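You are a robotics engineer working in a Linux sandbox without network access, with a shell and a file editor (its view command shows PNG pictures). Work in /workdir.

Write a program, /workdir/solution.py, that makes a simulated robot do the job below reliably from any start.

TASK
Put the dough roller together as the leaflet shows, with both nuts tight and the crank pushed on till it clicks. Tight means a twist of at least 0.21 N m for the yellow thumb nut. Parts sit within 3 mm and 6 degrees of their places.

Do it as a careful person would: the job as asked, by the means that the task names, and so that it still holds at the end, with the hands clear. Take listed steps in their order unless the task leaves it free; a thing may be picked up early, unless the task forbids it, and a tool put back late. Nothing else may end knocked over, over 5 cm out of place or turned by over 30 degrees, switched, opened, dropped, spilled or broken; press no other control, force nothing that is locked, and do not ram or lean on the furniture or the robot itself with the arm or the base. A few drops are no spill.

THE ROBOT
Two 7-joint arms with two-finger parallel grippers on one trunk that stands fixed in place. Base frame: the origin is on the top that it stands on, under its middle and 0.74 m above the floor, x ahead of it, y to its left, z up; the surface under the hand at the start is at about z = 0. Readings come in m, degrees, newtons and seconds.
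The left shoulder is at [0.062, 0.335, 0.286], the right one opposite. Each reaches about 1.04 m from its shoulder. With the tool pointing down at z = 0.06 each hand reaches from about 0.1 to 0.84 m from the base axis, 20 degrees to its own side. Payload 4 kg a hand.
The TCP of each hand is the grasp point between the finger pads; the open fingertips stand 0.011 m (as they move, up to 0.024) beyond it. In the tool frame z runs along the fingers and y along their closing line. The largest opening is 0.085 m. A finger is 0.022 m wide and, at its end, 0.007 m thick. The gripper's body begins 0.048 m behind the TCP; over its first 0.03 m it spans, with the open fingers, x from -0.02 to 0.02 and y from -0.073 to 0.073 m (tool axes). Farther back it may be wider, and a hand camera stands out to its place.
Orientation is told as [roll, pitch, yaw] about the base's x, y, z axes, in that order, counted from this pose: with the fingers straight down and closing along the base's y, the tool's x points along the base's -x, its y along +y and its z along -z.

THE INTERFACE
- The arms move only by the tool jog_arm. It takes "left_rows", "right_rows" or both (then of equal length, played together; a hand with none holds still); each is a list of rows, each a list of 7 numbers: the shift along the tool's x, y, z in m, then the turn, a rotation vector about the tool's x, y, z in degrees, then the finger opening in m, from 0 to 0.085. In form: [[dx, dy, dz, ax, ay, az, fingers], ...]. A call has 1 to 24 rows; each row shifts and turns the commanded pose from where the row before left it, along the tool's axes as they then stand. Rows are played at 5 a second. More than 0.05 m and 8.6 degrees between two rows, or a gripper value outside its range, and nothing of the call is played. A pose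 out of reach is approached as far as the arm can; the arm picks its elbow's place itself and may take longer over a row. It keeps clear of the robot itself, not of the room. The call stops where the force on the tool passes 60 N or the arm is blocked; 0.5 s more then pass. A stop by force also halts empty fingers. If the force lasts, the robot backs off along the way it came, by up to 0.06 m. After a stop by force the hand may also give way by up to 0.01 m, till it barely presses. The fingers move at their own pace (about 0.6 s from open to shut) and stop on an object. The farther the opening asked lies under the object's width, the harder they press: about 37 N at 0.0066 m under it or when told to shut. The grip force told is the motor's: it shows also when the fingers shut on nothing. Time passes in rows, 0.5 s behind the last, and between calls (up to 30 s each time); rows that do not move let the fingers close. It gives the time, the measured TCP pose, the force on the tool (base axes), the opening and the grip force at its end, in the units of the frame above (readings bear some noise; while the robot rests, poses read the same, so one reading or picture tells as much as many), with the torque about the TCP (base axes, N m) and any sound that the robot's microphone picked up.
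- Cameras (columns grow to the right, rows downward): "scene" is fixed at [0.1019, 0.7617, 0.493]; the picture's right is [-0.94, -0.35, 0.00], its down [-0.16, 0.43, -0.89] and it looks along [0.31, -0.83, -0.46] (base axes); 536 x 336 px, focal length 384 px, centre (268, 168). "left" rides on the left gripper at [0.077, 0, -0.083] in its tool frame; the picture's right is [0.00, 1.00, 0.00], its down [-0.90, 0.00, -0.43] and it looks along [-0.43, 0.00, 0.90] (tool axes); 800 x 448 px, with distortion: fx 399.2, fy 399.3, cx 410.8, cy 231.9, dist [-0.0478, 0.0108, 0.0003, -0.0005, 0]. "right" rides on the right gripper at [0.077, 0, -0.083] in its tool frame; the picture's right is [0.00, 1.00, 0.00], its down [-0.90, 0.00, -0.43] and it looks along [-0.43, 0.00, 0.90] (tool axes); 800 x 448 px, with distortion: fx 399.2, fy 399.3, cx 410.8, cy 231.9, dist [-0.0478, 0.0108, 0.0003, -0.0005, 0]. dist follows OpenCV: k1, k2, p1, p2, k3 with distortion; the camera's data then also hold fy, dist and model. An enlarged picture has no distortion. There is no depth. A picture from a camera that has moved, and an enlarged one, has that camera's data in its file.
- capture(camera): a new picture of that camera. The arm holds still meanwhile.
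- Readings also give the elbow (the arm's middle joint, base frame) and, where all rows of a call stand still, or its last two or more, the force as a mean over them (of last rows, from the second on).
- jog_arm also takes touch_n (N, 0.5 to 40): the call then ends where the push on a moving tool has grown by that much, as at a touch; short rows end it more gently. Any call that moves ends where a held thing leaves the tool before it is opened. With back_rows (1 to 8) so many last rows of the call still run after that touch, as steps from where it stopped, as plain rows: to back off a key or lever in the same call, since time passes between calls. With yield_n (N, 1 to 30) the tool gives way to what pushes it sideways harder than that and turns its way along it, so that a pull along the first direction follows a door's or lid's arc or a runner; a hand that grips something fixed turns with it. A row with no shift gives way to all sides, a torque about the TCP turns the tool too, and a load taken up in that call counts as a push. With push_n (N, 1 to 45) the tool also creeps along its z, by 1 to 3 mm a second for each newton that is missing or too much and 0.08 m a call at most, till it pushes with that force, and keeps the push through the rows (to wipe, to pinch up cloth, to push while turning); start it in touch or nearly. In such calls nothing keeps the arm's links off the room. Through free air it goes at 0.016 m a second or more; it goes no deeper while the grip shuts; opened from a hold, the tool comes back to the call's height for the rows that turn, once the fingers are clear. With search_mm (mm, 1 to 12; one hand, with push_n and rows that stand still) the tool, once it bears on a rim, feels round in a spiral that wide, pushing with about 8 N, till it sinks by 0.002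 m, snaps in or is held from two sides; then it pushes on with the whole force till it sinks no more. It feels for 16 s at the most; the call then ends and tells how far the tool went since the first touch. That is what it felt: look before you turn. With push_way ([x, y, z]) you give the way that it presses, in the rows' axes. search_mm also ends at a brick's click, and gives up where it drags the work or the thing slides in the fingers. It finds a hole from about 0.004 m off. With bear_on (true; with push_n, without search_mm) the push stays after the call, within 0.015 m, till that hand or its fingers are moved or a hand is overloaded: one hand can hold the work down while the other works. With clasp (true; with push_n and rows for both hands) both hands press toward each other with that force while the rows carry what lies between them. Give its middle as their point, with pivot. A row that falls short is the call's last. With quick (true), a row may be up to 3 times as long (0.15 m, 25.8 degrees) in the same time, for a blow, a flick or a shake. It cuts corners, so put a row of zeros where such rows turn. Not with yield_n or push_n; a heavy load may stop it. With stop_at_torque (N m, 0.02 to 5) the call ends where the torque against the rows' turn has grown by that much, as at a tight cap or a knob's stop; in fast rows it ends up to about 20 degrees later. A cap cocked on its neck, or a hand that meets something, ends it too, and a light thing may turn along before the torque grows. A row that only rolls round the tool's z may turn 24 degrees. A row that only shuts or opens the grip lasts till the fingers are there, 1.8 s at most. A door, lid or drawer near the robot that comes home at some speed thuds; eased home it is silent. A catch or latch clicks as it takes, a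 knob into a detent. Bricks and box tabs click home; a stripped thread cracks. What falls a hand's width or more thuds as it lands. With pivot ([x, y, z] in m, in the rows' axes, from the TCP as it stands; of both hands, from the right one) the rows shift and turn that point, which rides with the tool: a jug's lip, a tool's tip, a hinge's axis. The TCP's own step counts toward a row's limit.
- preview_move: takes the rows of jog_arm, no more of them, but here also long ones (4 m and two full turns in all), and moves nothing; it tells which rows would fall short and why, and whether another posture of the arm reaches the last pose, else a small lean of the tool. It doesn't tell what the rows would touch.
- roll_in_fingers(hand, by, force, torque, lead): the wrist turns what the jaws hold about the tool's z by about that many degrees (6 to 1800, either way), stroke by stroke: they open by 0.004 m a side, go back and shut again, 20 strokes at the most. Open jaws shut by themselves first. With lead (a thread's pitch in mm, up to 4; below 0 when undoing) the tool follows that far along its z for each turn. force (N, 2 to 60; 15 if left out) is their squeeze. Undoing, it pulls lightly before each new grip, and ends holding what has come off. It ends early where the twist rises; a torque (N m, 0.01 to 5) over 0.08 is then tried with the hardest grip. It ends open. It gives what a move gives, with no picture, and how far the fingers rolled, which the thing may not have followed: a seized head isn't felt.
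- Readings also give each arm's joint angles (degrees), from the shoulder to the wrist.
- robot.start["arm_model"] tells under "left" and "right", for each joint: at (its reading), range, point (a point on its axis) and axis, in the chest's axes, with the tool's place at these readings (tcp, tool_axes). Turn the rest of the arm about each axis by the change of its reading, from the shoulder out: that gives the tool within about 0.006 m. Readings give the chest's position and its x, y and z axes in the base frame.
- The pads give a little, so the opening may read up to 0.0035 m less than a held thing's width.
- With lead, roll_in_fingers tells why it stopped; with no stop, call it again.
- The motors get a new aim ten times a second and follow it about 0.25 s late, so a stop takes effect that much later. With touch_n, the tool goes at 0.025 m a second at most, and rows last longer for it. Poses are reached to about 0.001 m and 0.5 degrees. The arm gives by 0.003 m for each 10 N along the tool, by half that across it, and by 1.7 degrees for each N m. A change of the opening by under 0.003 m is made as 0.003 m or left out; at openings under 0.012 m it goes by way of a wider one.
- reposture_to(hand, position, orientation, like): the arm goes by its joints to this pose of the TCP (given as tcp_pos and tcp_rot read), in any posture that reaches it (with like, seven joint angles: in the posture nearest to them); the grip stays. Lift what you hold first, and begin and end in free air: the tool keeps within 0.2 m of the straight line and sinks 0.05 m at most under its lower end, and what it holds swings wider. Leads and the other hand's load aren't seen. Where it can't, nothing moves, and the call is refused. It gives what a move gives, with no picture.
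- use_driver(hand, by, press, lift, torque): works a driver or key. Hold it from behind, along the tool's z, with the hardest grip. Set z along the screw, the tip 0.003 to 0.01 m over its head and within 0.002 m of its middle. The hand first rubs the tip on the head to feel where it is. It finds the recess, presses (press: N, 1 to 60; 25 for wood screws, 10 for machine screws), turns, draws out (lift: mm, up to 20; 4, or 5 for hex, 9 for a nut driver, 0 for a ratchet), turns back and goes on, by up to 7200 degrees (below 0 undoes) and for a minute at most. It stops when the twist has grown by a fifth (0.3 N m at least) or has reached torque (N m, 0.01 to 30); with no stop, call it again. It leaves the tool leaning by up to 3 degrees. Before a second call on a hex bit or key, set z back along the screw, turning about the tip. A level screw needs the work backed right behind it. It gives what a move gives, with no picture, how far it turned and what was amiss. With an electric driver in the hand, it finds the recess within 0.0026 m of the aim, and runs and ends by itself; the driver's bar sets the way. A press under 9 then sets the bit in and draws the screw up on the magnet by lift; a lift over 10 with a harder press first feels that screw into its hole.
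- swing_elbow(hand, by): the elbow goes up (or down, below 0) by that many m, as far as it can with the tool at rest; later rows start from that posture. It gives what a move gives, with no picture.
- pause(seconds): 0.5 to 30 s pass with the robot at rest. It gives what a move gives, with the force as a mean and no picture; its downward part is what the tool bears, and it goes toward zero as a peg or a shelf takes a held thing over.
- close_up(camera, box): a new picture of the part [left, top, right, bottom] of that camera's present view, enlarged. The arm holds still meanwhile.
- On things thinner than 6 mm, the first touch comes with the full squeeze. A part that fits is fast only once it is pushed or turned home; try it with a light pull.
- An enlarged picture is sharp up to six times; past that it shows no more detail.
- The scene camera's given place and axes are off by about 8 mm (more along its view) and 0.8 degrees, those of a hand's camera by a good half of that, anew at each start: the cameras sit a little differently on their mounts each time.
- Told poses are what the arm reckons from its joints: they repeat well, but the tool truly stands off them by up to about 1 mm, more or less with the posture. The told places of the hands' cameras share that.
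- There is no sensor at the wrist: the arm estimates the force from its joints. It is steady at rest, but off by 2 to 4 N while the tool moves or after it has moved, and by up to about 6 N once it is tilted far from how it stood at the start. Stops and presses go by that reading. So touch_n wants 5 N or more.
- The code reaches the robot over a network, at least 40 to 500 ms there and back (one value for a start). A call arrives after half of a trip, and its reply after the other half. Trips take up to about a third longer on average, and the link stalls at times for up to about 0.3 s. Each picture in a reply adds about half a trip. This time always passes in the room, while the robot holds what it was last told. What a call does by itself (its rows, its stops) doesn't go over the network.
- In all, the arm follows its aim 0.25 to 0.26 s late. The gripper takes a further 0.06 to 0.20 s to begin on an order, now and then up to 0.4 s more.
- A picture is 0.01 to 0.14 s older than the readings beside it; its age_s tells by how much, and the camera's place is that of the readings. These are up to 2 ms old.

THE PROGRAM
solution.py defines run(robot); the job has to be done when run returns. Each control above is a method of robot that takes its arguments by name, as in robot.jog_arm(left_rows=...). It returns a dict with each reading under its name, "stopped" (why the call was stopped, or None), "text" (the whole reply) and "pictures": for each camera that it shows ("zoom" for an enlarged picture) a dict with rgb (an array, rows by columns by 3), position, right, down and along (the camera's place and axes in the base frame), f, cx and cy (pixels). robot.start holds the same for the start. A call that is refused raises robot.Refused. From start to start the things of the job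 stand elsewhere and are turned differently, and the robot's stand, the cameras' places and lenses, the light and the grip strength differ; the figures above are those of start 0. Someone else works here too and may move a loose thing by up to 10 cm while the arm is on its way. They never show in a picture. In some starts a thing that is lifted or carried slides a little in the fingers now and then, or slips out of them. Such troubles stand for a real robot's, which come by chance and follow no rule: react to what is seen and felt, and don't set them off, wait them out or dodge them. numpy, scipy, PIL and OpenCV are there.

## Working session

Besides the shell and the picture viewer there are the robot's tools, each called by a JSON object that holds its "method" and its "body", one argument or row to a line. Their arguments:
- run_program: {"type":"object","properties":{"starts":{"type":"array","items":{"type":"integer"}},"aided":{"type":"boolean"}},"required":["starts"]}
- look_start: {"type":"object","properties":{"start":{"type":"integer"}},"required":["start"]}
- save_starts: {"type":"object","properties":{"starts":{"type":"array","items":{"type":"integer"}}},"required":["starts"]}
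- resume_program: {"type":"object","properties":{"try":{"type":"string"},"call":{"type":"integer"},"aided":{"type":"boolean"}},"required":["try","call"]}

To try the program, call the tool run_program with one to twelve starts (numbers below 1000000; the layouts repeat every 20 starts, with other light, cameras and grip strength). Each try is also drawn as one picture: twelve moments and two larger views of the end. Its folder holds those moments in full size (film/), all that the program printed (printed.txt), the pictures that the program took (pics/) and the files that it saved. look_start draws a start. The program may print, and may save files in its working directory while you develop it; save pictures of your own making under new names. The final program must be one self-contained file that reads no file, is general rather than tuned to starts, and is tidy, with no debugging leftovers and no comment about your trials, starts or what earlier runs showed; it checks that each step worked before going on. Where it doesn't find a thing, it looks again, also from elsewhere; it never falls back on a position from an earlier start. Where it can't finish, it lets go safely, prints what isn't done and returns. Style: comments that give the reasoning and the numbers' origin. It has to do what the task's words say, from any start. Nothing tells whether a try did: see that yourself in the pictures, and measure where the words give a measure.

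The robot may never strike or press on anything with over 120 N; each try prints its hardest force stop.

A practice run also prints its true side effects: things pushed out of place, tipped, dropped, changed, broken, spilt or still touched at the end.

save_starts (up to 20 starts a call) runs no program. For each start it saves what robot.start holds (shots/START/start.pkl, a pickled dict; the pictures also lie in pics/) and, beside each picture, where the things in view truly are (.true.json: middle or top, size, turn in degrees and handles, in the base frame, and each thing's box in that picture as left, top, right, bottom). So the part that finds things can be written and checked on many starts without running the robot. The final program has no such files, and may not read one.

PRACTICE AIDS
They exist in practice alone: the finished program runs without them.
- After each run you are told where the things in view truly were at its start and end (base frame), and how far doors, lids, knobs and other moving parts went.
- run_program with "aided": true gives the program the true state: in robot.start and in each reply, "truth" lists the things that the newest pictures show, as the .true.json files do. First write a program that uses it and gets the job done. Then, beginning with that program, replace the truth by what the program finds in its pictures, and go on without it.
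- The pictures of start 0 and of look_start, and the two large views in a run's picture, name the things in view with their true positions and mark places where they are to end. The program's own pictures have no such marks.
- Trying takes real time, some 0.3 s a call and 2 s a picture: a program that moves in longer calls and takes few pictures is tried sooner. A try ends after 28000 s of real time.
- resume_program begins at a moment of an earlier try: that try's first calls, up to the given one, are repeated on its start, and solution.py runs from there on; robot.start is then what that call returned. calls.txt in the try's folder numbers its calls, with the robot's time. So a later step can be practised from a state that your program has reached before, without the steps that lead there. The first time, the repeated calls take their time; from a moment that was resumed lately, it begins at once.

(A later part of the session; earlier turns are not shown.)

```bash
cd /workdir && cat src/h_plan.py; sed -n 130,210p src/b_parts.py
```

```text
# ---------------------------------------------------------------- choosing a hand and a grip

# How to take a part: clearance is how far the fingers open beyond it on either side.
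Take = collections.namedtuple('Take', 'cost arm part grip clearance')
# Where to bring it: to a goal in the frame, to be let go that high above it; or else to a pose on the table.
Plan = collections.namedtuple('Plan', 'cost take goal slide table_pose')
# How high the hand stays above a part to look at it, and how far each finger opens to let one go.
HOVER, RELEASE = 0.07, 0.004


def points_down(tool):
    """Whether the hand can work on the table so. Its closing line must be about level, or it would push things away."""
    return tool[2, 2] < -0.45 and abs(tool[2, 1]) < 0.15


def cheapest(choices):
    return min(filter(None, choices), key=lambda choice: choice.cost, default=None)


class Planner:
    """Rates the ways to do one step, as things stand. A cost of 1 is about as bad as a lean of 25 degrees."""

    def __init__(self, cell, step, failures):
        self.cell, self.step, self.failures = cell, step, failures
        # The other arm waits at its parking place meanwhile.
        self.others = {cell.other(arm): np.vstack(arm.balls(arm.solve(arm.park), WIDE)) for arm in cell.arms}
        self.seatings, self.onwards = {}, {}

    def gap(self, arm, tool, opening, bodies):
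        """How far the arm keeps from everything with its tool there; -1 where that is out of reach."""
        joints = arm.solve(tool)
        return -1.0 if joints is None else self.cell.gap(arm, joints, bodies, self.others[arm], opening, tool)

    @staticmethod
    def posture_cost(arm, tool):
        """An upright hand near its shoulder is placed most exactly, and joints at their limits cannot correct."""
        joints = arm.solve(tool)
        room = np.minimum(joints - arm.LOWEST, arm.HIGHEST - joints).min()
        return (tilt_of(tool) / 25) ** 2 + max(12 - room, 0) / 6 + np.linalg.norm(tool[:2, 3] - arm.shoulder[:2])

    def take(self, arm, part, pose, grip):
        """How to take the part, or set it down, at that pose on the table; None where it can't be done."""
        tool = pose @ grip.pose
        if not points_down(tool) or arm.solve(tool) is None:
            return None
        hand, bodies, takes = placed(tool, hand_balls(round(grip.width / MM))), self.cell.bodies(part), []
        if (hand[:, 2] - hand[:, 3]).min() < 1.5 * MM:
            return None
        for clearance in (0.010, 0.005):
            gap, opening = 0.1, min(grip.width + 2 * clearance, WIDE)
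            for height in (0, 0.025, 0.05, HOVER + 0.01):
                gap = min(gap, self.gap(arm, raised(tool, height), opening, bodies)) if gap > 0.003 else gap
            if gap > 0.003:
                cost = self.posture_cost(arm, tool) + max(0.015 - gap, 0) / 0.004 + (0.010 - clearance) / 0.005
                takes.append(Take(cost + 3 * self.failures[arm, id(grip)], arm, part, grip, clearance))
            if not -0.008 < gap < 0.015:
                break
        return cheapest(takes)

    def seating(self, arm, grip):
        """The best (cost, goal, slide) for a part that is held so, or None."""
        if (arm, id(grip)) not in self.seatings:
            rated = [found for goal in self.step.goals if (found := self.rate_goal(arm, grip, goal))]
            self.seatings[arm, id(grip)] = min(rated, key=lambda found: found[0], default=None)
        return self.seatings[arm, id(grip)]

    def rate_goal(self, arm, grip, goal):
        frame, bodies = self.cell.frame, self.cell.bodies()
        tools = [frame @ at(*waypoint) @ goal @ grip.pose for waypoint in self.step.waypoints]
        gap = min(self.gap(arm, tool, grip.width, bodies) for tool in tools)
        for slide in np.arange(0, self.step.slide + 1, 2) * MM if gap > 0.003 else ():
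            tool = raised(frame @ goal @ grip.pose, slide)
            if min(self.gap(arm, tool, grip.width + spare, bodies) for spare in (2 * RELEASE, 0)) > 0.0025:
                return self.posture_cost(arm, tool) + slide / 0.015 + max(0.010 - gap, 0) / 0.004, goal, slide
        return None

    def direct(self, part, pose):
        """The best way to take the part from that pose straight to its seat, or None."""
        plans = []
        for arm, grip in itertools.product(self.cell.arms, part.kind.grips):
            if (take := self.take(arm, part, pose, grip)) and (seating := self.seating(arm, grip)):
                plans.append(Plan(take.cost + seating[0], take, *seating[1:], None))
        return cheapest(plans)

    def free_spots(self, arm, part):
        """Places with room for the part and an open hand: at a handy distance from the shoulder, and at a greater
        one, where the hand can also lean back."""
        grid = np.array([(x, y, 0.02) for x in np.arange(0.12, 0.52, 0.02) for y in np.arange(-0.6, 0.61, 0.02)])
        grid = grid[[self.cell.on_table(point, 0.16) for point in grid]]
        room = np.min([shape.distance(pose, grid) for shape, pose in self.cell.bodies(part)], axis=0) - part.kind.shape.radius
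        reach, spots = np.linalg.norm(grid[:, :2] - arm.shoulder[:2], axis=1), []
        for wanted in (0.38, 0.38, 0.48, 0.58, 0.58):
            merit = np.minimum(room, 0.08) - 0.3 * np.abs(reach - wanted) - 0.03 * np.linalg.norm(grid - part.middle, axis=1)
            if room.max() > 0.01:
                spots.append(grid[np.where(room > 0.01, merit, -1).argmax(), :2])
                room[np.linalg.norm(grid[:, :2] - spots[-1], axis=1) < 0.07] = 0
        return spots

    def layings(self, take, rest):
        """(cost, pose, pose once settled) of the ways to set the part down in the open, on that rest.

        The wrist can seldom turn a part by a full quarter turn; the last of it is left to the part's weight."""
        arm, part, shape = take.arm, take.part, take.part.kind.shape
        rest = shift(*-apply(rest, shape.middle)[:2]) @ rest
        tool = rest @ take.grip.pose
        tips = [(tip, pose) for tip in (0, 12, -12, 24, -24) if (pose := tipped(shape, rest, tool[:3, 1], tip)) is not None
                and (tip == 0 or tilt_of(pose @ take.grip.pose) < tilt_of(tool) > 35)]
        places = [shift(*spot) @ turn(z=yaw) for spot in self.free_spots(arm, part) for yaw in range(0, 360, 30)]
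        return [(down.cost + abs(tip) / 6, place @ pose, place @ rest) for place in places for tip, pose in tips
                if (down := self.take(arm, part, place @ pose, take.grip))]

    def onward(self, part, pose):
        """Roughly what it will cost to go on from that pose: to the seat, or by a turn to a better rest."""
        kind, key = part.kind, (part, pose.tobytes())
        if key not in self.onwards:
            if kind in ROLLERS or kind.rank(pose) == 0:
                costs = [plan.cost for plan in [self.direct(part, pose)] if plan]
            else:
                turns = [(grip, rest @ grip.pose) for grip in kind.spare_grips for rest in kind.rests[:kind.rank(pose)]]
                costs = [10 + take.cost + (tilt_of(tool) / 25) ** 2 for grip, tool in turns if points_down(tool)
                         for arm in self.cell.arms if (take := self.take(arm, part, pose, grip))]
            self.onwards[key] = min(costs, default=np.inf)
        return self.onwards[key]

    def via_table(self, part, ranks):
        """The best way to set the part down on the first of these rests that it can be turned to."""
        kind, plans = part.kind, []
        takes = [take for arm, grip in itertools.product(self.cell.arms, kind.grips + kind.spare_grips)
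                 if (take := self.take(arm, part, part.pose, grip))]
        for rank in ranks:
            for take in sorted(takes, key=lambda take: take.cost):
                if plans and take.cost > cheapest(plans).take.cost + 3:
                    break
                layings = self.layings(take, kind.rests[-1 if kind in ROLLERS else rank])
                for cost, pose, settled in sorted(layings, key=lambda laying: laying[0])[:20]:
                    if kind is self.step.kind:
                        cost += self.onward(part, settled)
                    if cost < np.inf:
                        plans.append(Plan(take.cost + cost, take, None, 0.0, pose))
            if plans:
                break
        return cheapest(plans)

    def handier(self, part):
        """Set it down where it can be taken to its seat, or at least turn it to a better rest."""
        return self.via_table(part, range(max(part.kind.rank(part.pose), 1)))

    def aside(self, part, wanted):
        """Make room: move a wanted part, or one beside it, into the open as it lies."""
        distance = min(gap_to_bodies(placed(part.pose, part.kind.balls), [other.body]) for other in wanted)
        if distance < 0.06 and (plan := self.via_table(part, [part.kind.rank(part.pose)])):
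            return plan._replace(cost=plan.take.cost + max(distance, 0) / 0.01 + 5 * self.failures[part.kind])
        return None

    def best(self, parts):
        if not parts:
            raise Hopeless(f'the {self.step.kind.name} is nowhere to be seen')
        plan = (cheapest(self.direct(part, part.pose) for part in parts) or cheapest(map(self.handier, parts))
                or cheapest(self.aside(part, parts) for part in self.cell.loose))
        if plan is None:
            raise Hopeless(f'no hand can take the {self.step.kind.name} as it lies')
        return plan
        spots = np.vstack([list(itertools.product(*cell.T)) for cell in cells])
        spots = spots[np.unique(np.round(spots / 0.012), axis=0, return_index=True)[1]]
        self.balls = np.column_stack([spots, np.zeros(len(spots))])

    def offset(self, pose, other):
        """How far (m) and by how much (degrees) two poses differ, leaving out turns that change nothing."""
        distance = np.linalg.norm(apply(pose, self.shape.middle) - apply(other, self.shape.middle))
        if self.round_about is None:
            return distance, min(np.linalg.norm(rotvec(inv(pose @ twin) @ other)) for twin in self.twins)
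        axis = self.round_about
        return distance, min(angle_between((pose @ twin)[:3, axis], other[:3, axis]) for twin in self.twins)

    def same(self, pose, other, metres, degrees):
        distance, angle = self.offset(pose, other)
        return distance < metres and angle < degrees

    def rank(self, pose):
        """Which of its rests the pose is nearest to."""
        return int(np.argmin([min(np.linalg.norm(((pose @ twin)[2] - rest[2]) * [1, 1, 1, 10]) for twin in self.twins)
                              for rest in self.rests]))

    def headings(self, rest):
        """The turns about the vertical worth trying for a part that lies so; long parts need finer steps."""
        upright = tilt_of(rest) < 1
        if upright and self.round_about == 2:
            return [0]
        return range(0, 180 if upright and len(self.twins) > 1 else 360, 15 if self.shape.radius < 0.06 else 8)


class Part:
    """One part, where it is and how well it was seen there; doubtful while it is not sure which way up it lies."""

    def __init__(self, kind, pose, score=0.0, doubtful=False):
        self.kind, self.pose, self.score, self.doubtful = kind, pose, score, doubtful

    @property
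    def body(self):
        return self.kind.shape, self.pose

    @property
    def middle(self):
        return apply(self.pose, self.kind.shape.middle)


X, Y, Z = np.eye(3)
LEANS = (0, 10, -10, 20, -20, 30, -30)
ALL_ROUND = range(0, 360, 15)


def block_kind(shade, height, notch_below, notch_above):
    shape = block_shape(height, notch_below, notch_above, shade)
    rests = lying(shape, (0, 0, 0), (0, 90, 0), (90, 0, 0)) + ([] if notch_below == notch_above else lying(shape, (0, 180, 0)))
    # Held by its flanges near the top, a block gets deepest into its slot before the hand meets the frame.
    grips = pinches((0, 0, height - 8), Y, 23.4, 7, LEANS)
    middle = (0, 0, height / 2)
    # The shallower of these grips stay above a nut or a plate that lies against the block.
    spare = [grip for closing, width, beyond in ((Y, 23.4, 2), (Y, 23.4, -5), (X, 36, 1), (X, 36, -5))
             for grip in pinches(middle, closing, width, beyond, ALL_ROUND)]
    return Kind(f'{shade} block', shape, rests, [turn(z=180)], grips, spare)


def roller_kind(name, shade, long_stub):
    shape = roller_shape(shade, long_stub)
    return Kind(name, shape, [shift(z=REST_AXIS * MM), *lying(shape, (0, 0, 0))], [] if long_stub else [turn(z=180)],
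                pinches((0, 0, 0), X, 40, 10, LEANS), round_about=1)


WHITE = block_kind('white', WHITE_HEIGHT, False, True)
RED = block_kind('red', RED_HEIGHT, True, True)
BLUE = block_kind('blue', BLUE_HEIGHT, True, False)
STEEL = roller_kind('steel roller', 'steel', True)
WOOD = roller_kind('wooden roller', 'wood', False)
ROLLERS = (STEEL, WOOD)
PLATE = Kind('top plate', PLATE_SHAPE, [np.eye(4)], [turn(z=180)], pinches((0, 0, 19), X, 13, 8, LEANS),
             pinches((0, 0, 19), X, 13, 6, (40, -40, 50, -50)))
AROUND = [(np.cos(angle), np.sin(angle), 0) for angle in np.radians(range(0, 180, 30))]
NUT = Kind('thumb nut', NUT_SHAPE, lying(NUT_SHAPE, (0, 0, 0), (0, 90, 0), (0, 180, 0)),
           [turn(z=angle) for angle in range(30, 360, 30)],
           [grip for closing in AROUND for grip in pinches((0, 0, 12.5), closing, 29.5, 7)],
           [grip for closing in AROUND for z in (12.5, 9) for grip in pinches((0, 0, z), closing, 29.5, 2, ALL_ROUND)],
           round_about=2)
```

```bash
cd /workdir && for s in 110 112 113 114; do echo == $s; tmp/ev runs/024_start$s 150; done; ls runs/024_start112
```

```text
== 110
PLAN white block left 2 [452 165 13 ] rank 0 tilt 0 0.7s
PLAN white block right 5 [301 326 13 ] rank 0 tilt 10 0.1s
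PLAN steel roller left 1 [407 433 33 ] rank 0 tilt 0 0.2s
PLAN red block left 0 [ 287 -168 21 ] rank 0 tilt 0 0.2s
PLAN red block left 4 [179 399 21 ] rank 0 tilt 30 0.0s
PLAN wooden roller left 0 [485 439. 33 ] rank 0 tilt 0 0.2s
PLAN blue block left 1 [ 525 -160 14] rank 0 tilt 0 0.7s
PRINT the left hand stopped short: stopped in row 5 (left hand): the held thing left the tool; the commanded pose is now the measured one.
EXAMINE blue block [ 519 -162 14] -> blue block [ 519 -162 14] 0 104
PLAN blue block right 1 [ 519 -162 14] rank 0 tilt 0 0.6s
PLAN blue block right 3 [207 337 14] rank 0 tilt 0 0.1s
PLAN top plate left 0 [267 -28 17] rank 0 tilt 0 0.2s
PLAN thumb nut left 0 [ 146 -178 9. ] rank 0 tilt 0 0.9s
PLAN thumb nut right 0 [ 424 -335 9. ] rank 0 tilt 0 0.5s
PLAN feed table left 0 [440 -65 13. ] rank 0 tilt 0 0.3s
PLAN crank right 1 [ 376 -221 12] rank 0 tilt 0 0.2s
PRINT The dough roller is put together.
== 112
PLAN white block right 2 [ 450 -458 13 ] rank 0 tilt 0 1.4s
PLAN white block right 2 [245 151 13 ] rank 0 tilt 0 0.9s
PLAN steel roller left 0 [379 231 33 ] rank 0 tilt 0 0.3s
PLAN red block left 1 [ 238 -228 21 ] rank 0 tilt 0 0.2s
PLAN red block right 2 [230 377 21 ] rank 0 tilt 20 0.1s
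PLAN wooden roller left 0 [455 261 33 ] rank 0 tilt 0 0.3s
PLAN blue block left 1 [187 -90 14] rank 0 tilt 0 0.4s
PLAN blue block left 1 [ 295 -228 14] rank 0 tilt 0 0.3s
PLAN top plate right 2 [ 250 -441 17] rank 0 tilt 20 0.0s
PRINT the top plate lies otherwise than it seemed.
PLAN top plate right 4 [ 191 -525 17] rank 0 tilt 20 0.0s
PLAN thumb nut left 0 [ 102 -146 9. ] rank 0 tilt 0 0.5s
PLAN thumb nut right 2 [ 313 -318 9. ] rank 0 tilt 15 table 19.7s
PLAN thumb nut right 0 [ 379 -500 9. ] rank 0 tilt 0 0.5s
PLAN feed table right 0 [ 462 -224 13. ] rank 0 tilt 0 0.3s
PLAN crank right 1 [ 535 -368 12] rank 0 tilt 0 0.1s
PRINT The dough roller is put together.
== 113
PLAN white block left 2 [542 281 13 ] rank 0 tilt 0 1.1s
PLAN white block right 5 [128 102 13 ] rank 0 tilt 10 0.1s
PLAN steel roller left 1 [356 358 33 ] rank 0 tilt 0 0.2s
PLAN red block left 0 [422 235 21 ] rank 0 tilt 0 0.3s
PLAN red block right 0 [186 88 21 ] rank 0 tilt 0 0.2s
PLAN wooden roller left 0 [436 369 33 ] rank 0 tilt 0 0.2s
PLAN blue block left 3 [ 137 -249 14] rank 0 tilt 20 0.4s
PLAN blue block right 4 [205 377 14] rank 0 tilt 30 0.2s
PLAN top plate left 0 [191 -96 17] rank 0 tilt 0 0.2s
PLAN thumb nut left 0 [ 270 -224 9. ] rank 0 tilt 0 0.9s
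PLAN thumb nut right 0 [ 387 -191 9. ] rank 0 tilt 0 0.9s
PLAN feed table right 0 [ 491 -276 13. ] rank 0 tilt 0 0.2s
PLAN crank right 1 [ 383 -101 12] rank 0 tilt 0 0.2s
PRINT The dough roller is put together.
== 114
PLAN white block right 2 [470 -58 13 ] rank 0 tilt 0 1.4s
PLAN white block right 2 [546 147 13 ] rank 0 tilt 0 0.7s
PLAN steel roller right 1 [276 222 33 ] rank 0 tilt 0 0.3s
PLAN red block left 1 [195 6 21 ] rank 0 tilt 10 0.4s
PRINT the red block lies otherwise than it seemed.
PLAN red block right 0 [163 68 21 ] rank 0 tilt 0 0.4s
PLAN red block left 1 [ 353 -218 21 ] rank 0 tilt 10 0.3s
PLAN wooden roller right 1 [339 268 33 ] rank 0 tilt 0 0.2s
PLAN blue block left 1 [ 219 -186 14] rank 0 tilt 0 0.3s
PLAN blue block right 1 [83 71 14] rank 0 tilt 10 0.2s
PLAN top plate left 1 [ 26 -163 17] rank 0 tilt 0 0.0s
PLAN thumb nut right 1 [ 336 -440 9. ] rank 0 tilt 0 0.8s
PLAN thumb nut left 3 [ 287 -309 9. ] rank 0 tilt 0 0.6s
PLAN feed table right 0 [ 460 -218 13. ] rank 0 tilt 0 0.3s
PLAN crank right 1 [ 477 -396 12] rank 0 tilt 0 0.1s
PRINT The dough roller is put together.
calls.txt
film
film.png
fits.pkl
log.txt
pics
printed.txt
solution.py
states.pkl
```

View /workdir/runs/024_start112/film.png

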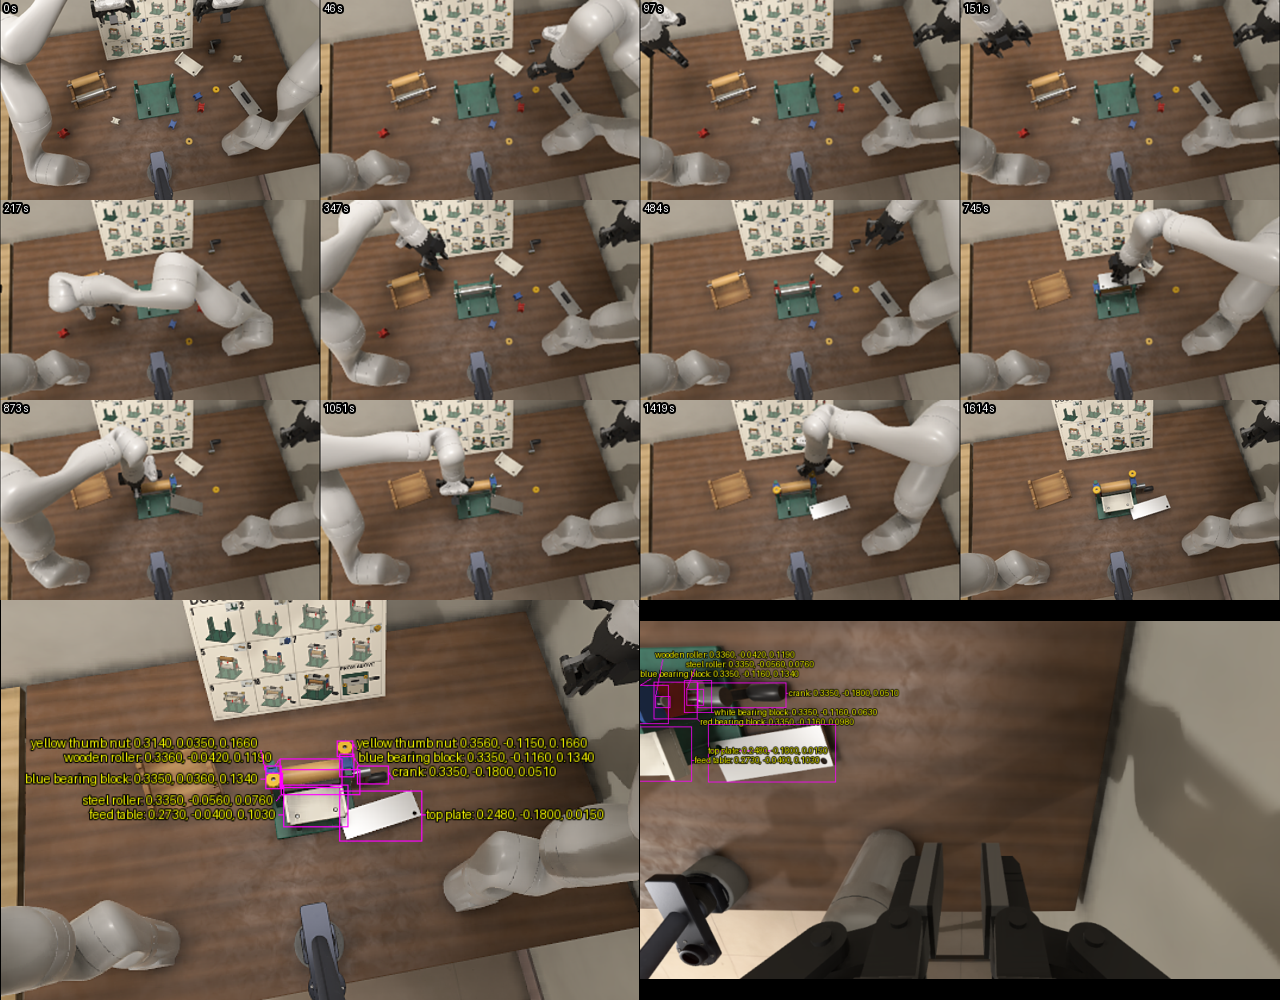

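```bash
cd /workdir && awk '/^STEP 8/{p=1} /^STEP 9/{p=0} p' runs/024_start112/log.txt | sed -E "s/array//g; s/ +/ /g" | cut -c1-230
```

```text
STEP 8 top plate
PLAN top plate right 2.7 [ 250.51 -441.03 17.25] rank 0 tilt 20 slide 0.0 0.0s
 #318 t686 rep l [473.7 64.1 335.4] [ -1.7 -16.2 99.4] F [-1. -0.9 0.9] M [ 0.04 -0.37 0.11] w 32.0 0.1 J [ 40 34 0 57 12 100 42] 
 #319 t689 rep l [449.2 327.7 388.3] [ -1.5 -8.1 139.4] F [-0.5 -0.7 -0.1] M [ 0.36 -0.15 0.22] w 32.0 0.0 J [ 4 14 0 75 6 96 36] 
 #320 t692 rep l [300.8 469. 400.2] [ 0. 0. 179.9] F [-0.5 0.7 0.4] M [ 0.12 -0.26 0.13] w 32.0 0.1 J [-28 -5 2 94 0 91 30] 
 #321 t693 jog r 2 [ 300.4 -469.1 399.8] [ -0.2 -0.1 179.9] F [-0.4 1.4 -1.1] M [-0.25 -0.14 0.1 ] w 32.0 0.1 J 
 #322 t696 rep r [ 310.9 -471.9 236.3] [ 2.6 -11.2 -172.9] F [-0.5 0. 1.6] M [-0.09 -0.4 0.17] w 32.0 0.0 J [-22 9 -1 112 8 68 25] 
 #323 t698 rep r [ 255.9 -437.3 104.2] [ -0.1 -20. -158.9] F [-0.3 -0.4 2.9] M [ 0.05 -0.38 0.06] w 32.0 0.1 J [-14 22 0 130 16 45 21] 
 #325 capture {'camera': 'right'}
 notice 0.1s ['blue :0.81', 'top p:0.66'] lost [] new [] shifted []
 #326 t702 jog r 2 [ 254.1 -438.6 79. ] [ -0.1 -20. -159. ] F [-0.2 0.5 1.5] M [-0.29 -0.26 0.17] w 32.0 0.2 J 
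 #327 t705 jog r 9 {'touch_n': 10} [ 255.2 -438.9 34.8] [ 0.1 -20.2 -159.5] F [0.6 1.1 1.6] M [-0.17 -0.14 0.18] w 32.0 0.0 J 
 #329 capture {'camera': 'right'}
 #330 t710 jog r 7 [ 255.8 -438.9 114.4] [ 0. -19.8 -159.4] F [-1.2 1.3 -0.4] M [-0.21 -0.34 0.09] w 32.0 0.0 J 
 #332 capture {'camera': 'right'}
 notice 0.3s ['top p:0.01', 'top p:0.03'] lost [('top plate', ([ 0.25, -0.44, 0.02]))] new [('top plate', ([ 191.98, -525.25, 17.25]), 0)] shifted []
PRINT Trouble: the top plate lies otherwise than it seemed.
PLAN top plate right 4.3 [ 191.98 -525.25 17.25] rank 0 tilt 20 slide 0.0 0.0s
 #333 t715 jog r 2 [ 255.3 -438.7 114. ] [ -0.1 -19.9 -159.3] F [-1.2 1.5 0.1] M [-0.25 -0.31 0.12] w 32.0 0.1 J 
 #334 t717 rep r [ 196.9 -521.5 104.3] [ 0. -19.9 -150.3] F [-0.9 0.4 0.3] M [-0.17 -0.28 0.12] w 32.0 0.1 J [-32 19 0 136 29 38 36] 
 #336 capture {'camera': 'right'}
 notice 0.1s ['top p:0.49'] lost [] new [] shifted [('top plate', ([-4.09, -2.07, 0. ]))]
 #337 t721 jog r 2 [ 192.7 -524.5 79.6] [ 0. -20. -150.3] F [-0.9 1.3 0.8] M [-0.15 -0.28 0.35] w 32.0 0.1 J 
 #338 t724 jog r 10 {'touch_n': 10} [ 193.1 -524.6 35. ] [ 0. -20. -150.3] F [-0.7 2.4 2.1] M [-0.22 -0.42 0.26] w 32.0 0.1 J 
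 #340 capture {'camera': 'right'}
 #341 t729 jog r 2 [ 193.2 -524.6 35. ] [ 0. -20. -150.3] F [-0.6 2.4 2.1] M [-0.26 -0.44 0.24] w 13.9 28.5 J 
 #342 t731 jog r 7 [ 192.4 -524.1 114. ] [ 0. -20.1 -150.4] F [-1. -0.8 -2.9] M [ 0.07 -0.1 0.01] w 13.9 29.2 J 
 #344 close_up {'camera': 'right', 'box': [44, 0, 750, 396]}
 fit see_load top plate q 0.58 moved [0.08 0.66 0.39] [ 0.42 0.24 -0.02]
 #345 t737 rep r [ 306.6 -468.2 203.3] [ 10.9 -7.9 172.6] F [ 0.4 -1. -3. ] M [-0.1 0.03 0.14] w 13.9 28.3 J [-19 9 -3 120 15 58 1] 
 #346 t740 rep r [ 359.8 -328.2 320.5] [ -0.2 -0.1 144.9] F [-0.1 0.5 -4.5] M [-0.05 -0.03 0.13] w 13.9 28.8 J [ -9 0 -9 105 0 76 -35] 
 #347 t745 rep r [333.9 -43. 227.6] [ 0.3 -20.1 90.1] F [-0.5 0.7 -2.2] M [-0.21 -0.07 0.18] w 13.9 28.6 J [ 31 10 -2 115 -23 46 -108] 
 #349 close_up {'camera': 'right', 'box': [19, 0, 762, 416]}
 fit see_load top plate q 0.52 moved [ 0.02 -0.95 -0.12] [ 0.05 -0.09 0.05]
 fit see_frame frame q 0.85 moved [ 0.76 -0.48 0.12] [0.01 0. 0.01]
 #350 t749 jog r 1 [336.2 -43.2 227.8] [ 0.9 -19.7 89.4] F [-0.8 1.3 -2.6] M [-0.3 -0.19 0.11] w 13.9 29.0 J 
 #351 t751 jog r 5 {'touch_n': 10} [336.1 -43.7 206.6] [ 0.5 -20.1 89.6] F [-0.3 1.7 -0.9] M [-0.32 -0.27 0.29] w 13.9 29.3 J 
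 #353 close_up {'camera': 'right', 'box': [11, 0, 765, 422]}
 fit see_load top plate q 0.53 moved [-0.18 -0.31 0.02] [0.09 0.11 0. ]
 fit see_frame frame q 0.83 moved [ 0.09 -0.1 0.18] [ 0.01 -0.01 -0.02]
 #354 t757 jog r 7 {'touch_n': 9} [336.2 -43.3 187.5] [ 0.2 -19.8 90.2] F [ 2.3 1.1 -2.2] M [-0.09 0.1 0.35] w 13.9 28.6 J {'stopped': "stopped in row 7 (right hand): the force on the tool changed by as much as was asked; the comm
 #355 t774 jog r 4 {'push_n': 10, 'search_mm': 3} [335. -44. 186.9] [ -0.2 -19.8 89.5] F [2.6 0. 5.7] M [-0.25 -0.04 0.16] w 13.9 29.0 J {'the right tool went since the first touch': [-0.0012, -0.0013, -0.0006]}
 TEXT ['the right tool went since the first touch: [-0.0012, -0.0013, -0.0006]']
OFF [-0.57 -0.69 2.48]
 #356 t776 jog r 2 [334.8 -43.6 187.9] [ -0.2 -20. 89.5] F [0. 2.3 1.6] M [-0.15 0.08 0.14] w 21.1 0.1 J 
 #357 t778 jog r 2 [333.9 -44.4 201.7] [ 1.2 -20.2 90.3] F [ 0.9 2.2 -1. ] M [-0.17 0.34 0.26] w 21.5 0.6 J 
 #358 t779 jog r 1 [335.5 -43.1 206.4] [ 0.5 -20.1 89.6] F [1.2 1.1 0. ] M [-0.22 0.24 0.3 ] w 21.5 0.0 J 
 #359 t780 jog r 2 [336.9 -43.3 228. ] [ 1. -19.7 89.4] F [ 1.7 1.3 -1.3] M [-0.17 0.24 0.28] w 21.5 0.1 J 
 #360 t784 rep r [ 403.4 -155.2 325.5] [ -0.1 -24.2 120.1] F [1.1 3.8 0.5] M [-0.48 -0.05 0.34] w 21.5 0.1 J [ 10 15 2 91 -23 84 -64] 
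 #362 close_up {'camera': 'right', 'box': [0, 0, 800, 448]}
 fit inspect frame q 0.52 moved [ 0.02 0.88 -0.21] [-0.01 0.02 0.05]
 #363 t789 rep r [ 334.5 -173.2 325.2] [ 0.2 -24.5 90. ] F [ 3. 0.4 -0.6] M [0.01 0.28 0.34] w 21.5 0.1 J [ 10 -3 4 112 -26 71 -87] 
 #365 close_up {'camera': 'right', 'box': [18, 6, 784, 436]}
 fit inspect frame q 0.64 moved [ 1.25 -0.83 -0.16] [ 0. -0.02 0.05]
 #366 t795 rep r [ 451.9 -105. 326. ] [ 0.1 -24.5 150. ] F [1.6 2.2 1.5] M [-0.03 -0.01 0.27] w 21.5 0.0 J [ 17 31 -1 66 -18 99 -48] 
 #368 close_up {'camera': 'right', 'box': [0, 0, 797, 446]}
 fit inspect frame q 0.61 moved [ 1.32 0.12 -0.09] [ 0.02 -0.01 0.12]
 VIEW 362 0.01 0.14
 VIEW 365 0.0 0.0
 VIEW 368 0.01 0.17
INSPECT top plate None frame [317.84 -38.67] 0.2
 TRUTH top plate [0.255, -0.16, 0.039] 75.0 149
 TRUTH dough roller frame [0.315, -0.04, 0.084] -90.0 0
SNAP s9 368
```

```bash
cd /workdir && python3 tmp/show.py runs/024_start112 2 349 353 362 365; grep -n -E '^ *(35[3-9]|36[0-2])\b' runs/024_start112/calls.txt | cut -c1-250; ls runs/024_start112/film; grep -i -n -E 'thud|heard' runs/024_start112/log.txt | cut -c1-200 | head
```

```text
353:353 753.9 s close_up
354:354 756.8 s jog_arm
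355:355 774.4 s jog_arm
356:356 776.4 s jog_arm
357:357 777.8 s jog_arm
358:358 778.9 s jog_arm
359:359 780.3 s jog_arm
360:360 783.7 s reposture_to
361:361 785.9 s pause
362:362 786.4 s close_up
00_0s.png
01_46s.png
02_97s.png
03_151s.png
04_217s.png
05_347s.png
06_484s.png
07_745s.png
08_873s.png
09_1051s.png
10_1419s.png
11_1614s.png
664:  #540 t1580 jog r 4 {'push_n': 16} [ 367.8 -161.8   83.4] [   0.8  -22.5 -179.5] F [  0.2 -16.2   5.4] M [-0.49 -0.14  0.36] w 7.3 28.9 J  {'heard': 'snap'}
665:     TEXT ['heard: snap']
```

View /workdir/tmp/a.png

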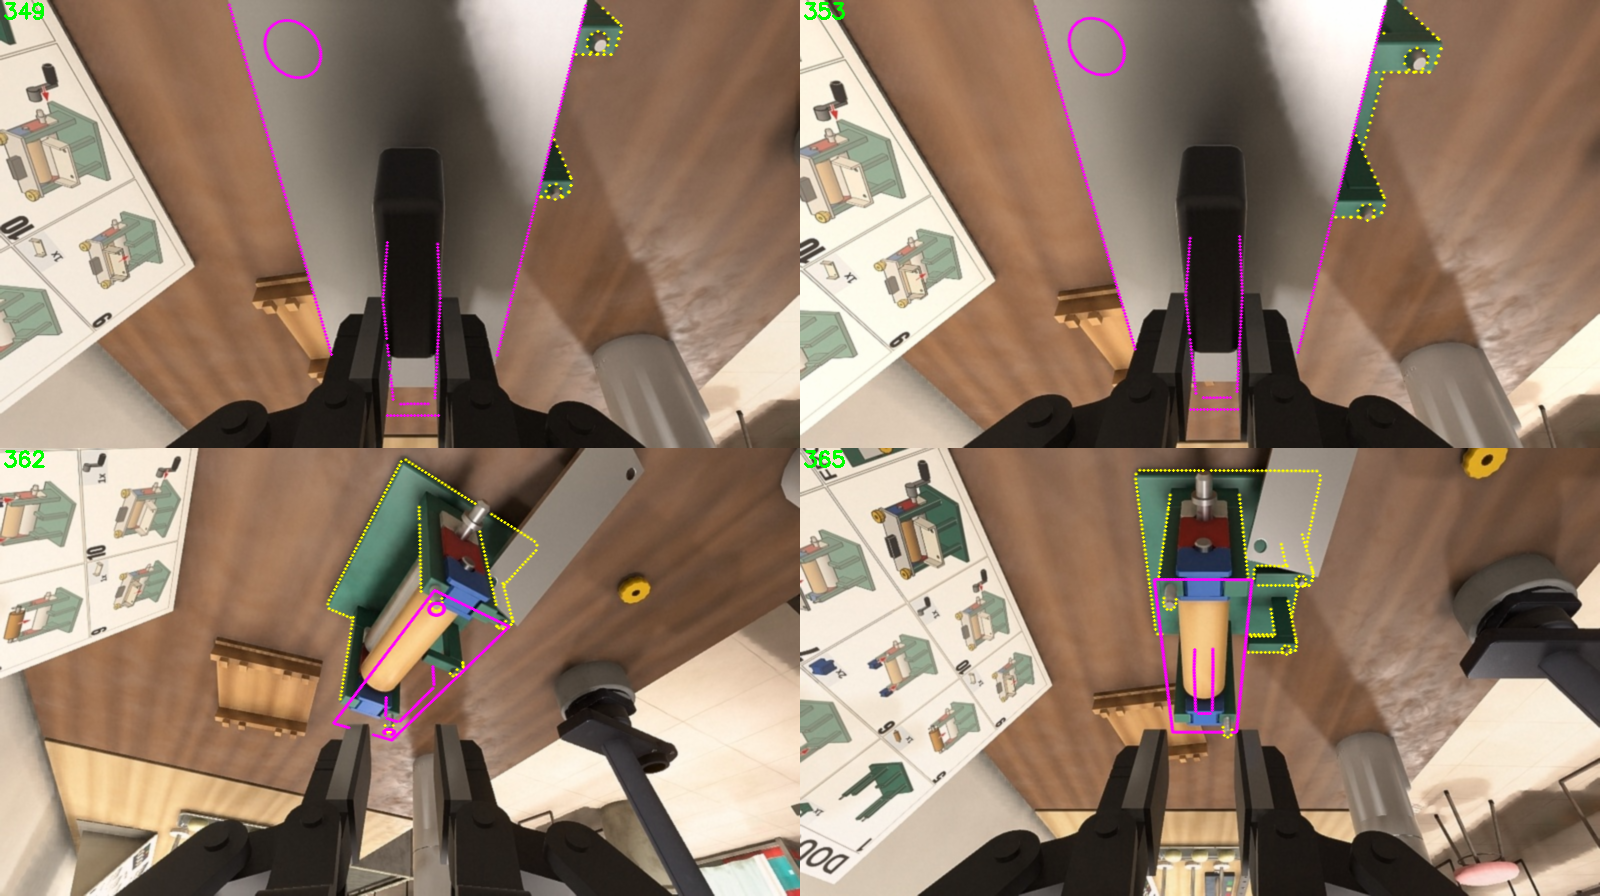

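```bash
cd /workdir && python3 tmp/show.py runs/024_start112 2 325 332 336 344; cat src/c_view.py
```

```text
# ---------------------------------------------------------------- fitting outlines to pictures

# How a camera differs from what is told of it: the mount's error as a pose, and a factor on the focal length.
Optics = collections.namedtuple('Optics', 'mount focal')
NOMINAL_OPTICS = Optics(np.eye(4), 1.0)


class View:
    """One picture, freed of distortion, with the camera's pose and what may hide things in it."""

    def __init__(self, picture, optics=NOMINAL_OPTICS, table_hue=None):
        self.table_hue = table_hue
        self.f, self.centre = picture['f'], np.array([picture['cx'], picture['cy']])
        rgb = np.ascontiguousarray(picture['rgb'])
        if picture.get('dist') is not None:
            lens = np.array([[self.f, 0, self.centre[0]], [0, picture['fy'], self.centre[1]], [0, 0, 1]])
            ideal = lens.copy()
            ideal[1, 1] = self.f
            maps = cv2.initUndistortRectifyMap(lens, np.asarray(picture['dist'], float), None, ideal,
                                               rgb.shape[1::-1], cv2.CV_32FC1)
            rgb = cv2.remap(rgb, *maps, cv2.INTER_CUBIC, borderMode=cv2.BORDER_REPLICATE)
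        # The told centre counts from the picture's corner, array indices from the first pixel's middle.
        self.centre = self.centre - 0.5
        self.rgb = cv2.GaussianBlur(rgb.astype(np.float32), (0, 0), 0.7)
        self.size = np.array(rgb.shape[1::-1])
        self.told = np.eye(4)
        axes = np.array([picture['right'], picture['down'], picture['along']]).T
        self.told[:3, :3] = Rotation.from_matrix(axes).as_matrix()
        self.told[:3, 3] = picture['position']
        self.told_f = self.f
        self.correct(optics)
        self.screens, self.robot = [], np.zeros((0, 4))

    def correct(self, optics):
        self.pose, self.f = self.told @ optics.mount, self.told_f * optics.focal
        self.masks = self.robot_mask = None

    def pixels(self, in_camera):
        return in_camera[..., :2] / np.maximum(in_camera[..., 2:], 1e-3) * self.f + self.centre

    def project(self, points):
        return self.pixels(apply(inv(self.pose), points))

    def rays(self, pixels):
        pixels = np.asarray(pixels, float)
        return np.concatenate([(pixels - self.centre) / self.f, np.ones(pixels.shape[:-1] + (1,))], axis=-1)

    def on_level(self, pixels, z):
        """Where the pixels' rays meet the level z."""
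        rays = self.rays(pixels) @ self.pose[:3, :3].T
        return self.pose[:3, 3] + rays * (z - self.pose[2, 3]) / np.minimum(rays[..., 2:], -1e-3)

    def inside(self, pixels, margin=0):
        return np.all((pixels >= margin) & (pixels <= self.size - 1 - margin), axis=-1)

    def faces(self, shape, pose):
        """Whether the shape lies before the camera, with its middle in the picture or nearly."""
        middle = apply(inv(self.pose) @ pose, shape.middle)
        return middle[2] > 0.7 * shape.radius and self.inside(self.pixels(middle), -40)

    def sample(self, image, pixels):
        pixels = pixels.astype(np.float32)
        return cv2.remap(image, pixels[..., 0], pixels[..., 1], cv2.INTER_LINEAR, borderMode=cv2.BORDER_REPLICATE)

    def polygons(self, shape, pose):
        """The outline, in pixels, of each piece that lies before the camera, with its shade."""
        to_camera = inv(self.pose) @ pose
        for solid in shape.solids:
            corners = apply(to_camera, solid.corners)
            corners = corners[corners[:, 2] > 0.01]
            if len(corners) > 2:
                pixels = np.clip(self.pixels(corners), -2e4, 2e4).astype(np.float32)
                yield cv2.convexHull(pixels)[:, 0], solid.shade

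    def paint(self, bodies, shades):
        """Masks of the pixels that the (shape, pose) pairs cover: with any piece, and with one of these shades."""
        polygons = [each for body in bodies for each in self.polygons(*body)]
        return (filled([polygon for polygon, _ in polygons], self.size),
                filled([polygon for polygon, shade in polygons if shade in shades], self.size))

    def behind_robot(self, in_camera, margin):
        """Which of these points (in the camera's axes) the robot hides, grown by a margin."""
        balls = placed(inv(self.pose), self.robot).astype(np.float32)
        balls = balls[balls[:, 2] > 0]
        length = np.linalg.norm(in_camera, axis=1)[:, None]
        ahead = (in_camera / length).astype(np.float32) @ balls[:, :3].T
        grazing = np.sqrt(np.maximum((balls[:, :3] ** 2).sum(1) - (balls[:, 3] + margin) ** 2, 1e-6))
        return np.any((ahead > grazing) & (ahead < length), axis=1)

    def paint_robot(self, margin):
        pixels = np.stack(np.meshgrid(*(np.arange(1.5, side, 4) for side in self.size)), -1)
        mask = self.behind_robot(self.rays(pixels).reshape(-1, 3) * 2, margin).reshape(pixels.shape[:2])
        return cv2.resize(mask.astype(np.uint8), self.size, interpolation=cv2.INTER_LINEAR)


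def filled(polygons, size):
    mask = np.zeros(size[::-1], np.uint8)
    for polygon in polygons:
        cv2.fillConvexPoly(mask, np.round(polygon * 4).astype(np.int32), 1, shift=2)
    return mask


def outline(view, shape, pose, count=300):
    """Points of the shape's visible contours (in its own axes) and their outward normals in the picture."""
    to_camera = inv(view.pose) @ pose
    loops = []
    for solid in shape.solids:
        corners = apply(to_camera, solid.corners)
        if corners[:, 2].min() > 0.005:
            order = cv2.convexHull(view.pixels(corners).astype(np.float32), returnPoints=False)[:, 0]
            loops.append((corners[order], solid.rounding, solid.shade))
    for facing, centre, rim in shape.holes:
        sight = apply(to_camera, centre)
        if to_camera[:3, :3] @ facing @ sight < -0.08 * np.linalg.norm(sight):
            loops.append((apply(to_camera, rim), 0.0, 'hole'))
    if not loops:
        return np.zeros((0, 3)), np.zeros((0, 2))
    lengths = [np.linalg.norm(np.roll(view.pixels(loop), -1, 0) - view.pixels(loop), axis=1) for loop, _, _ in loops]
    spacing = np.clip(sum(length.sum() for length in lengths) / count, 1.5, 10.0)
    points, normals, shades = [], [], []
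    for (loop, rounding, shade), length in zip(loops, lengths):
        sense = -1 if shade == 'hole' else 1
        ends = np.cumsum(length)
        at = np.arange(spacing / 2, ends[-1], spacing / 2 if sense < 0 else spacing)
        side = np.searchsorted(ends, at)
        start, end = loop[side], np.roll(loop, -1, 0)[side]
        part = (1 - (ends[side] - at) / length[side])[:, None]
        part = part * start[:, 2:] / (part * start[:, 2:] + (1 - part) * end[:, 2:])
        away = np.cross(start, end)
        away *= (-sense * np.sign(away @ loop.mean(0)) / np.linalg.norm(away, axis=1))[:, None]
        points.append(start + part * (end - start) + away * rounding)
        normals.append(away[:, :2] / np.linalg.norm(away[:, :2], axis=1)[:, None])
        shades += [shade] * len(at)
    points, normals, shades = np.vstack(points), np.vstack(normals), np.array(shades)
    keep = view.inside(view.pixels(points), 4)
    points, normals, shades = points[keep], normals[keep], shades[keep]
    if len(points):
        # A contour counts where the eye, passing just outside it, meets another colour, or the same one at least
        # 6 mm farther on: that leaves out hidden stretches and the seams between pieces.
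        pixels, depth = view.pixels(points), points[:, 2]
        met = shape.ray_depths(to_camera, view.rays(pixels + normals * (0.25 * MM * view.f / depth)[:, None]))
        keep = met.min(1) - depth > np.where(shape.shades[met.argmin(1)] == shades, 6 * MM, -0.8 * MM)
        for other, place in view.screens:
            other_pose = inv(view.pose) @ place
            centre = apply(other_pose, other.middle)
            sights = points / np.linalg.norm(points, axis=1)[:, None]
            near = np.flatnonzero(keep & (np.linalg.norm(np.cross(sights, centre), axis=1) < other.radius + 0.005))
            for offset in (-2, 2) if len(near) else ():
                rays = view.rays(pixels[near] + offset * normals[near])
                keep[near] &= other.ray_depths(other_pose, rays).min(1) > depth[near] + 1 * MM
        keep &= ~view.behind_robot(points, 0.3 * MM)
        points, normals = points[keep], normals[keep]
    return apply(inv(to_camera), points), normals


def edge_peaks(view, pixels, normals, reach):
    """The three clearest colour steps across each contour point: (offsets in pixels, clearness 0..1)."""
    offsets = np.arange(-np.ceil(reach) - 2, np.ceil(reach) + 2.1, 0.5)
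    line = pixels[:, None] + offsets[None, :, None] * normals[:, None]
    along = normals[:, None, ::-1] * [1, -1]
    colours = sum(view.sample(view.rgb, line + k * along) for k in (-1.2, 0, 1.2)) / 3

    def size_of_step(values):
        # Hue counts three times as much as brightness: shadows and rounded rims change only the latter.
        step = values[:, 4:] - values[:, :-4]
        grey = step.mean(2)
        return np.sqrt(grey ** 2 + 9 * ((step - grey[..., None]) ** 2).mean(2))

    # In logarithms a dark part's edge is as clear as a light one's, but they would pull its place to the dark side.
    strength, plain = size_of_step(np.log(colours + 40)), size_of_step(colours)
    left, mid, right = plain[:, :-2], plain[:, 1:-1], plain[:, 2:]
    peak = (mid > left) & (mid >= right)
    place = offsets[3:-3] + 0.25 * (right - left) / np.maximum(2 * mid - left - right, 1e-6)
    strength = np.where(peak, strength[:, 1:-1], 0)
    best = np.argsort(-strength, axis=1)[:, :3]
    strength = np.take_along_axis(strength, best, 1)
    return np.take_along_axis(place, best, 1), strength ** 2 / (strength ** 2 + 0.1 ** 2)


class Match:
    """A shape's contour points in one view, with the picture's edges near them."""

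    def __init__(self, view, shape, pose, reach, count=300):
        self.view = view
        self.points, self.normals = outline(view, shape, pose, count)
        self.places = self.clearness = np.zeros((0, 3))
        if len(self.points):
            pixels = view.project(apply(pose, self.points))
            offsets, self.clearness = edge_peaks(view, pixels, self.normals, reach)
            self.places = np.where(self.clearness > 0, offsets, 1e3) + (pixels * self.normals).sum(1)[:, None]

    def misfit(self, pose, scale):
        """Each point's distance (px) to its likeliest edge, and how much that edge is believed."""
        gaps = self.places - (self.view.project(apply(pose, self.points)) * self.normals).sum(1)[:, None]
        belief = self.clearness / (1 + (gaps / scale) ** 2) ** 2
        best = belief.argmax(1)[:, None]
        return np.take_along_axis(gaps, best, 1)[:, 0], np.take_along_axis(belief, best, 1)[:, 0]

    def gradient(self, pose):
        """Change of each point's place along its normal (px) with a nudge of the pose."""
        points = apply(pose, self.points)
        local = apply(inv(self.view.pose), points)
        pull = np.column_stack([self.normals, -(self.normals * local[:, :2]).sum(1) / local[:, 2]])
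        pull = (pull * (self.view.f / local[:, 2:])) @ self.view.pose[:3, :3].T
        return np.hstack([pull, np.cross(points - pose[:3, 3], pull)])


def fit(views, shape, pose, slack, reach_mm, count=300):
    """Slide the shape till its contours lie on the pictures' edges.

    slack holds how far the pose is expected to be off, as a 6 x n matrix whose columns are nudges of one standard
    deviation; reach_mm is how far edges are first looked for. Returns the pose and the share of the contour (0..1)
    that lies on a clear edge."""
    start, weights = pose, np.zeros(slack.shape[1])
    per_mm = [view.f * MM / max(apply(inv(view.pose) @ pose, shape.middle)[2], 0.03) for view in views]
    reaches = [reach_mm]
    while reaches[-1] * max(per_mm) > 3:
        reaches.append(reaches[-1] / 2)
    for reach in reaches + reaches[-1:]:
        spans = [max(reach * k, 2.5) for k in per_mm]
        matches = [Match(view, shape, pose, span, count) for view, span in zip(views, spans)]
        if sum(len(match.points) for match in matches) < 12:
            return pose, 0.0
        for narrowing in (0.7, 0.5, 0.35, 0.35):
            normal, pull = np.eye(len(weights)), -weights
            for match, span in zip(matches, spans):
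                gaps, belief = match.misfit(pose, span * narrowing)
                rows = match.gradient(pose) @ slack
                # Neighbouring points err together, so each counts as if it were as uncertain as the search is wide.
                weighted = rows * (belief / (0.6 * span) ** 2)[:, None]
                normal, pull = normal + weighted.T @ rows, pull + weighted.T @ gaps
            weights = weights + np.linalg.solve(normal, pull)
            pose = nudged(start, slack @ weights)
    belief = np.concatenate([match.misfit(pose, max(1.5, 0.5 * k))[1] for match, k in zip(matches, per_mm)])
    return pose, float(belief.mean())


def spread(xy_mm=0.0, z_mm=0.0, tilt=0.0, yaw=0.0):
    """Slack for fit: level shift, height, tilt and turn about the vertical (degrees)."""
    return np.diag([xy_mm * MM, xy_mm * MM, z_mm * MM, *np.radians([tilt, tilt, yaw])])


def calibrate(views, shape, poses):
    """A hand camera's true optics, from views in which a standing shape has been fitted one by one.

    Only with the true mount and focal length does the shape stand at one place in all of them. Returns the optics,
    that place, and how far (mm) each view still disagrees."""
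    start = levelled(poses[0])
    # Standard deviations: the mount is told to be off by some 5 mm and 0.5 degrees and each pose of the arm by up to
    # 1 mm; the shape stands level at z = 0.
    expected = np.r_[[5 * MM] * 3, np.radians([0.5] * 3), 0.005, 0.05, 0.05, 0.7 * MM, np.radians([0.1, 0.1, 10]),
                     np.tile(np.r_[[0.4 * MM] * 3, np.radians([0.08] * 3)], len(views))]

    def arrange(x):
        x = x * expected
        optics = Optics(nudged(np.eye(4), x[:6]), 1 + x[6])
        for view in views:
            view.correct(optics)
        place = nudged(start, x[7:13])
        return optics, place, [nudged(view.pose, slip) @ inv(view.pose) @ place
                               for view, slip in zip(views, x[13:].reshape(-1, 6))]

    def across(match, pose):
        return (match.view.project(apply(pose, match.points)) * match.normals).sum(1)

    x = np.zeros(len(expected))
    for _ in range(2):
        matches = [Match(view, shape, pose, 3) for view, pose in zip(views, poses)]
        misfits = [match.misfit(pose, 1.5) for match, pose in zip(matches, poses)]
        targets = [across(match, pose) + gaps for match, pose, (gaps, _) in zip(matches, poses, misfits)]

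        def errors(x):
            each = zip(matches, arrange(x)[2], targets, misfits)
            return np.concatenate([x] + [(across(match, pose) - target) * np.sqrt(belief) / 1.5
                                         for match, pose, target, (_, belief) in each])

        x = least_squares(errors, x, max_nfev=12).x
        optics, place, poses = arrange(x)
    return optics, place, np.array([np.linalg.norm(pose[:3, 3] - place[:3, 3]) / MM for pose in poses])
```

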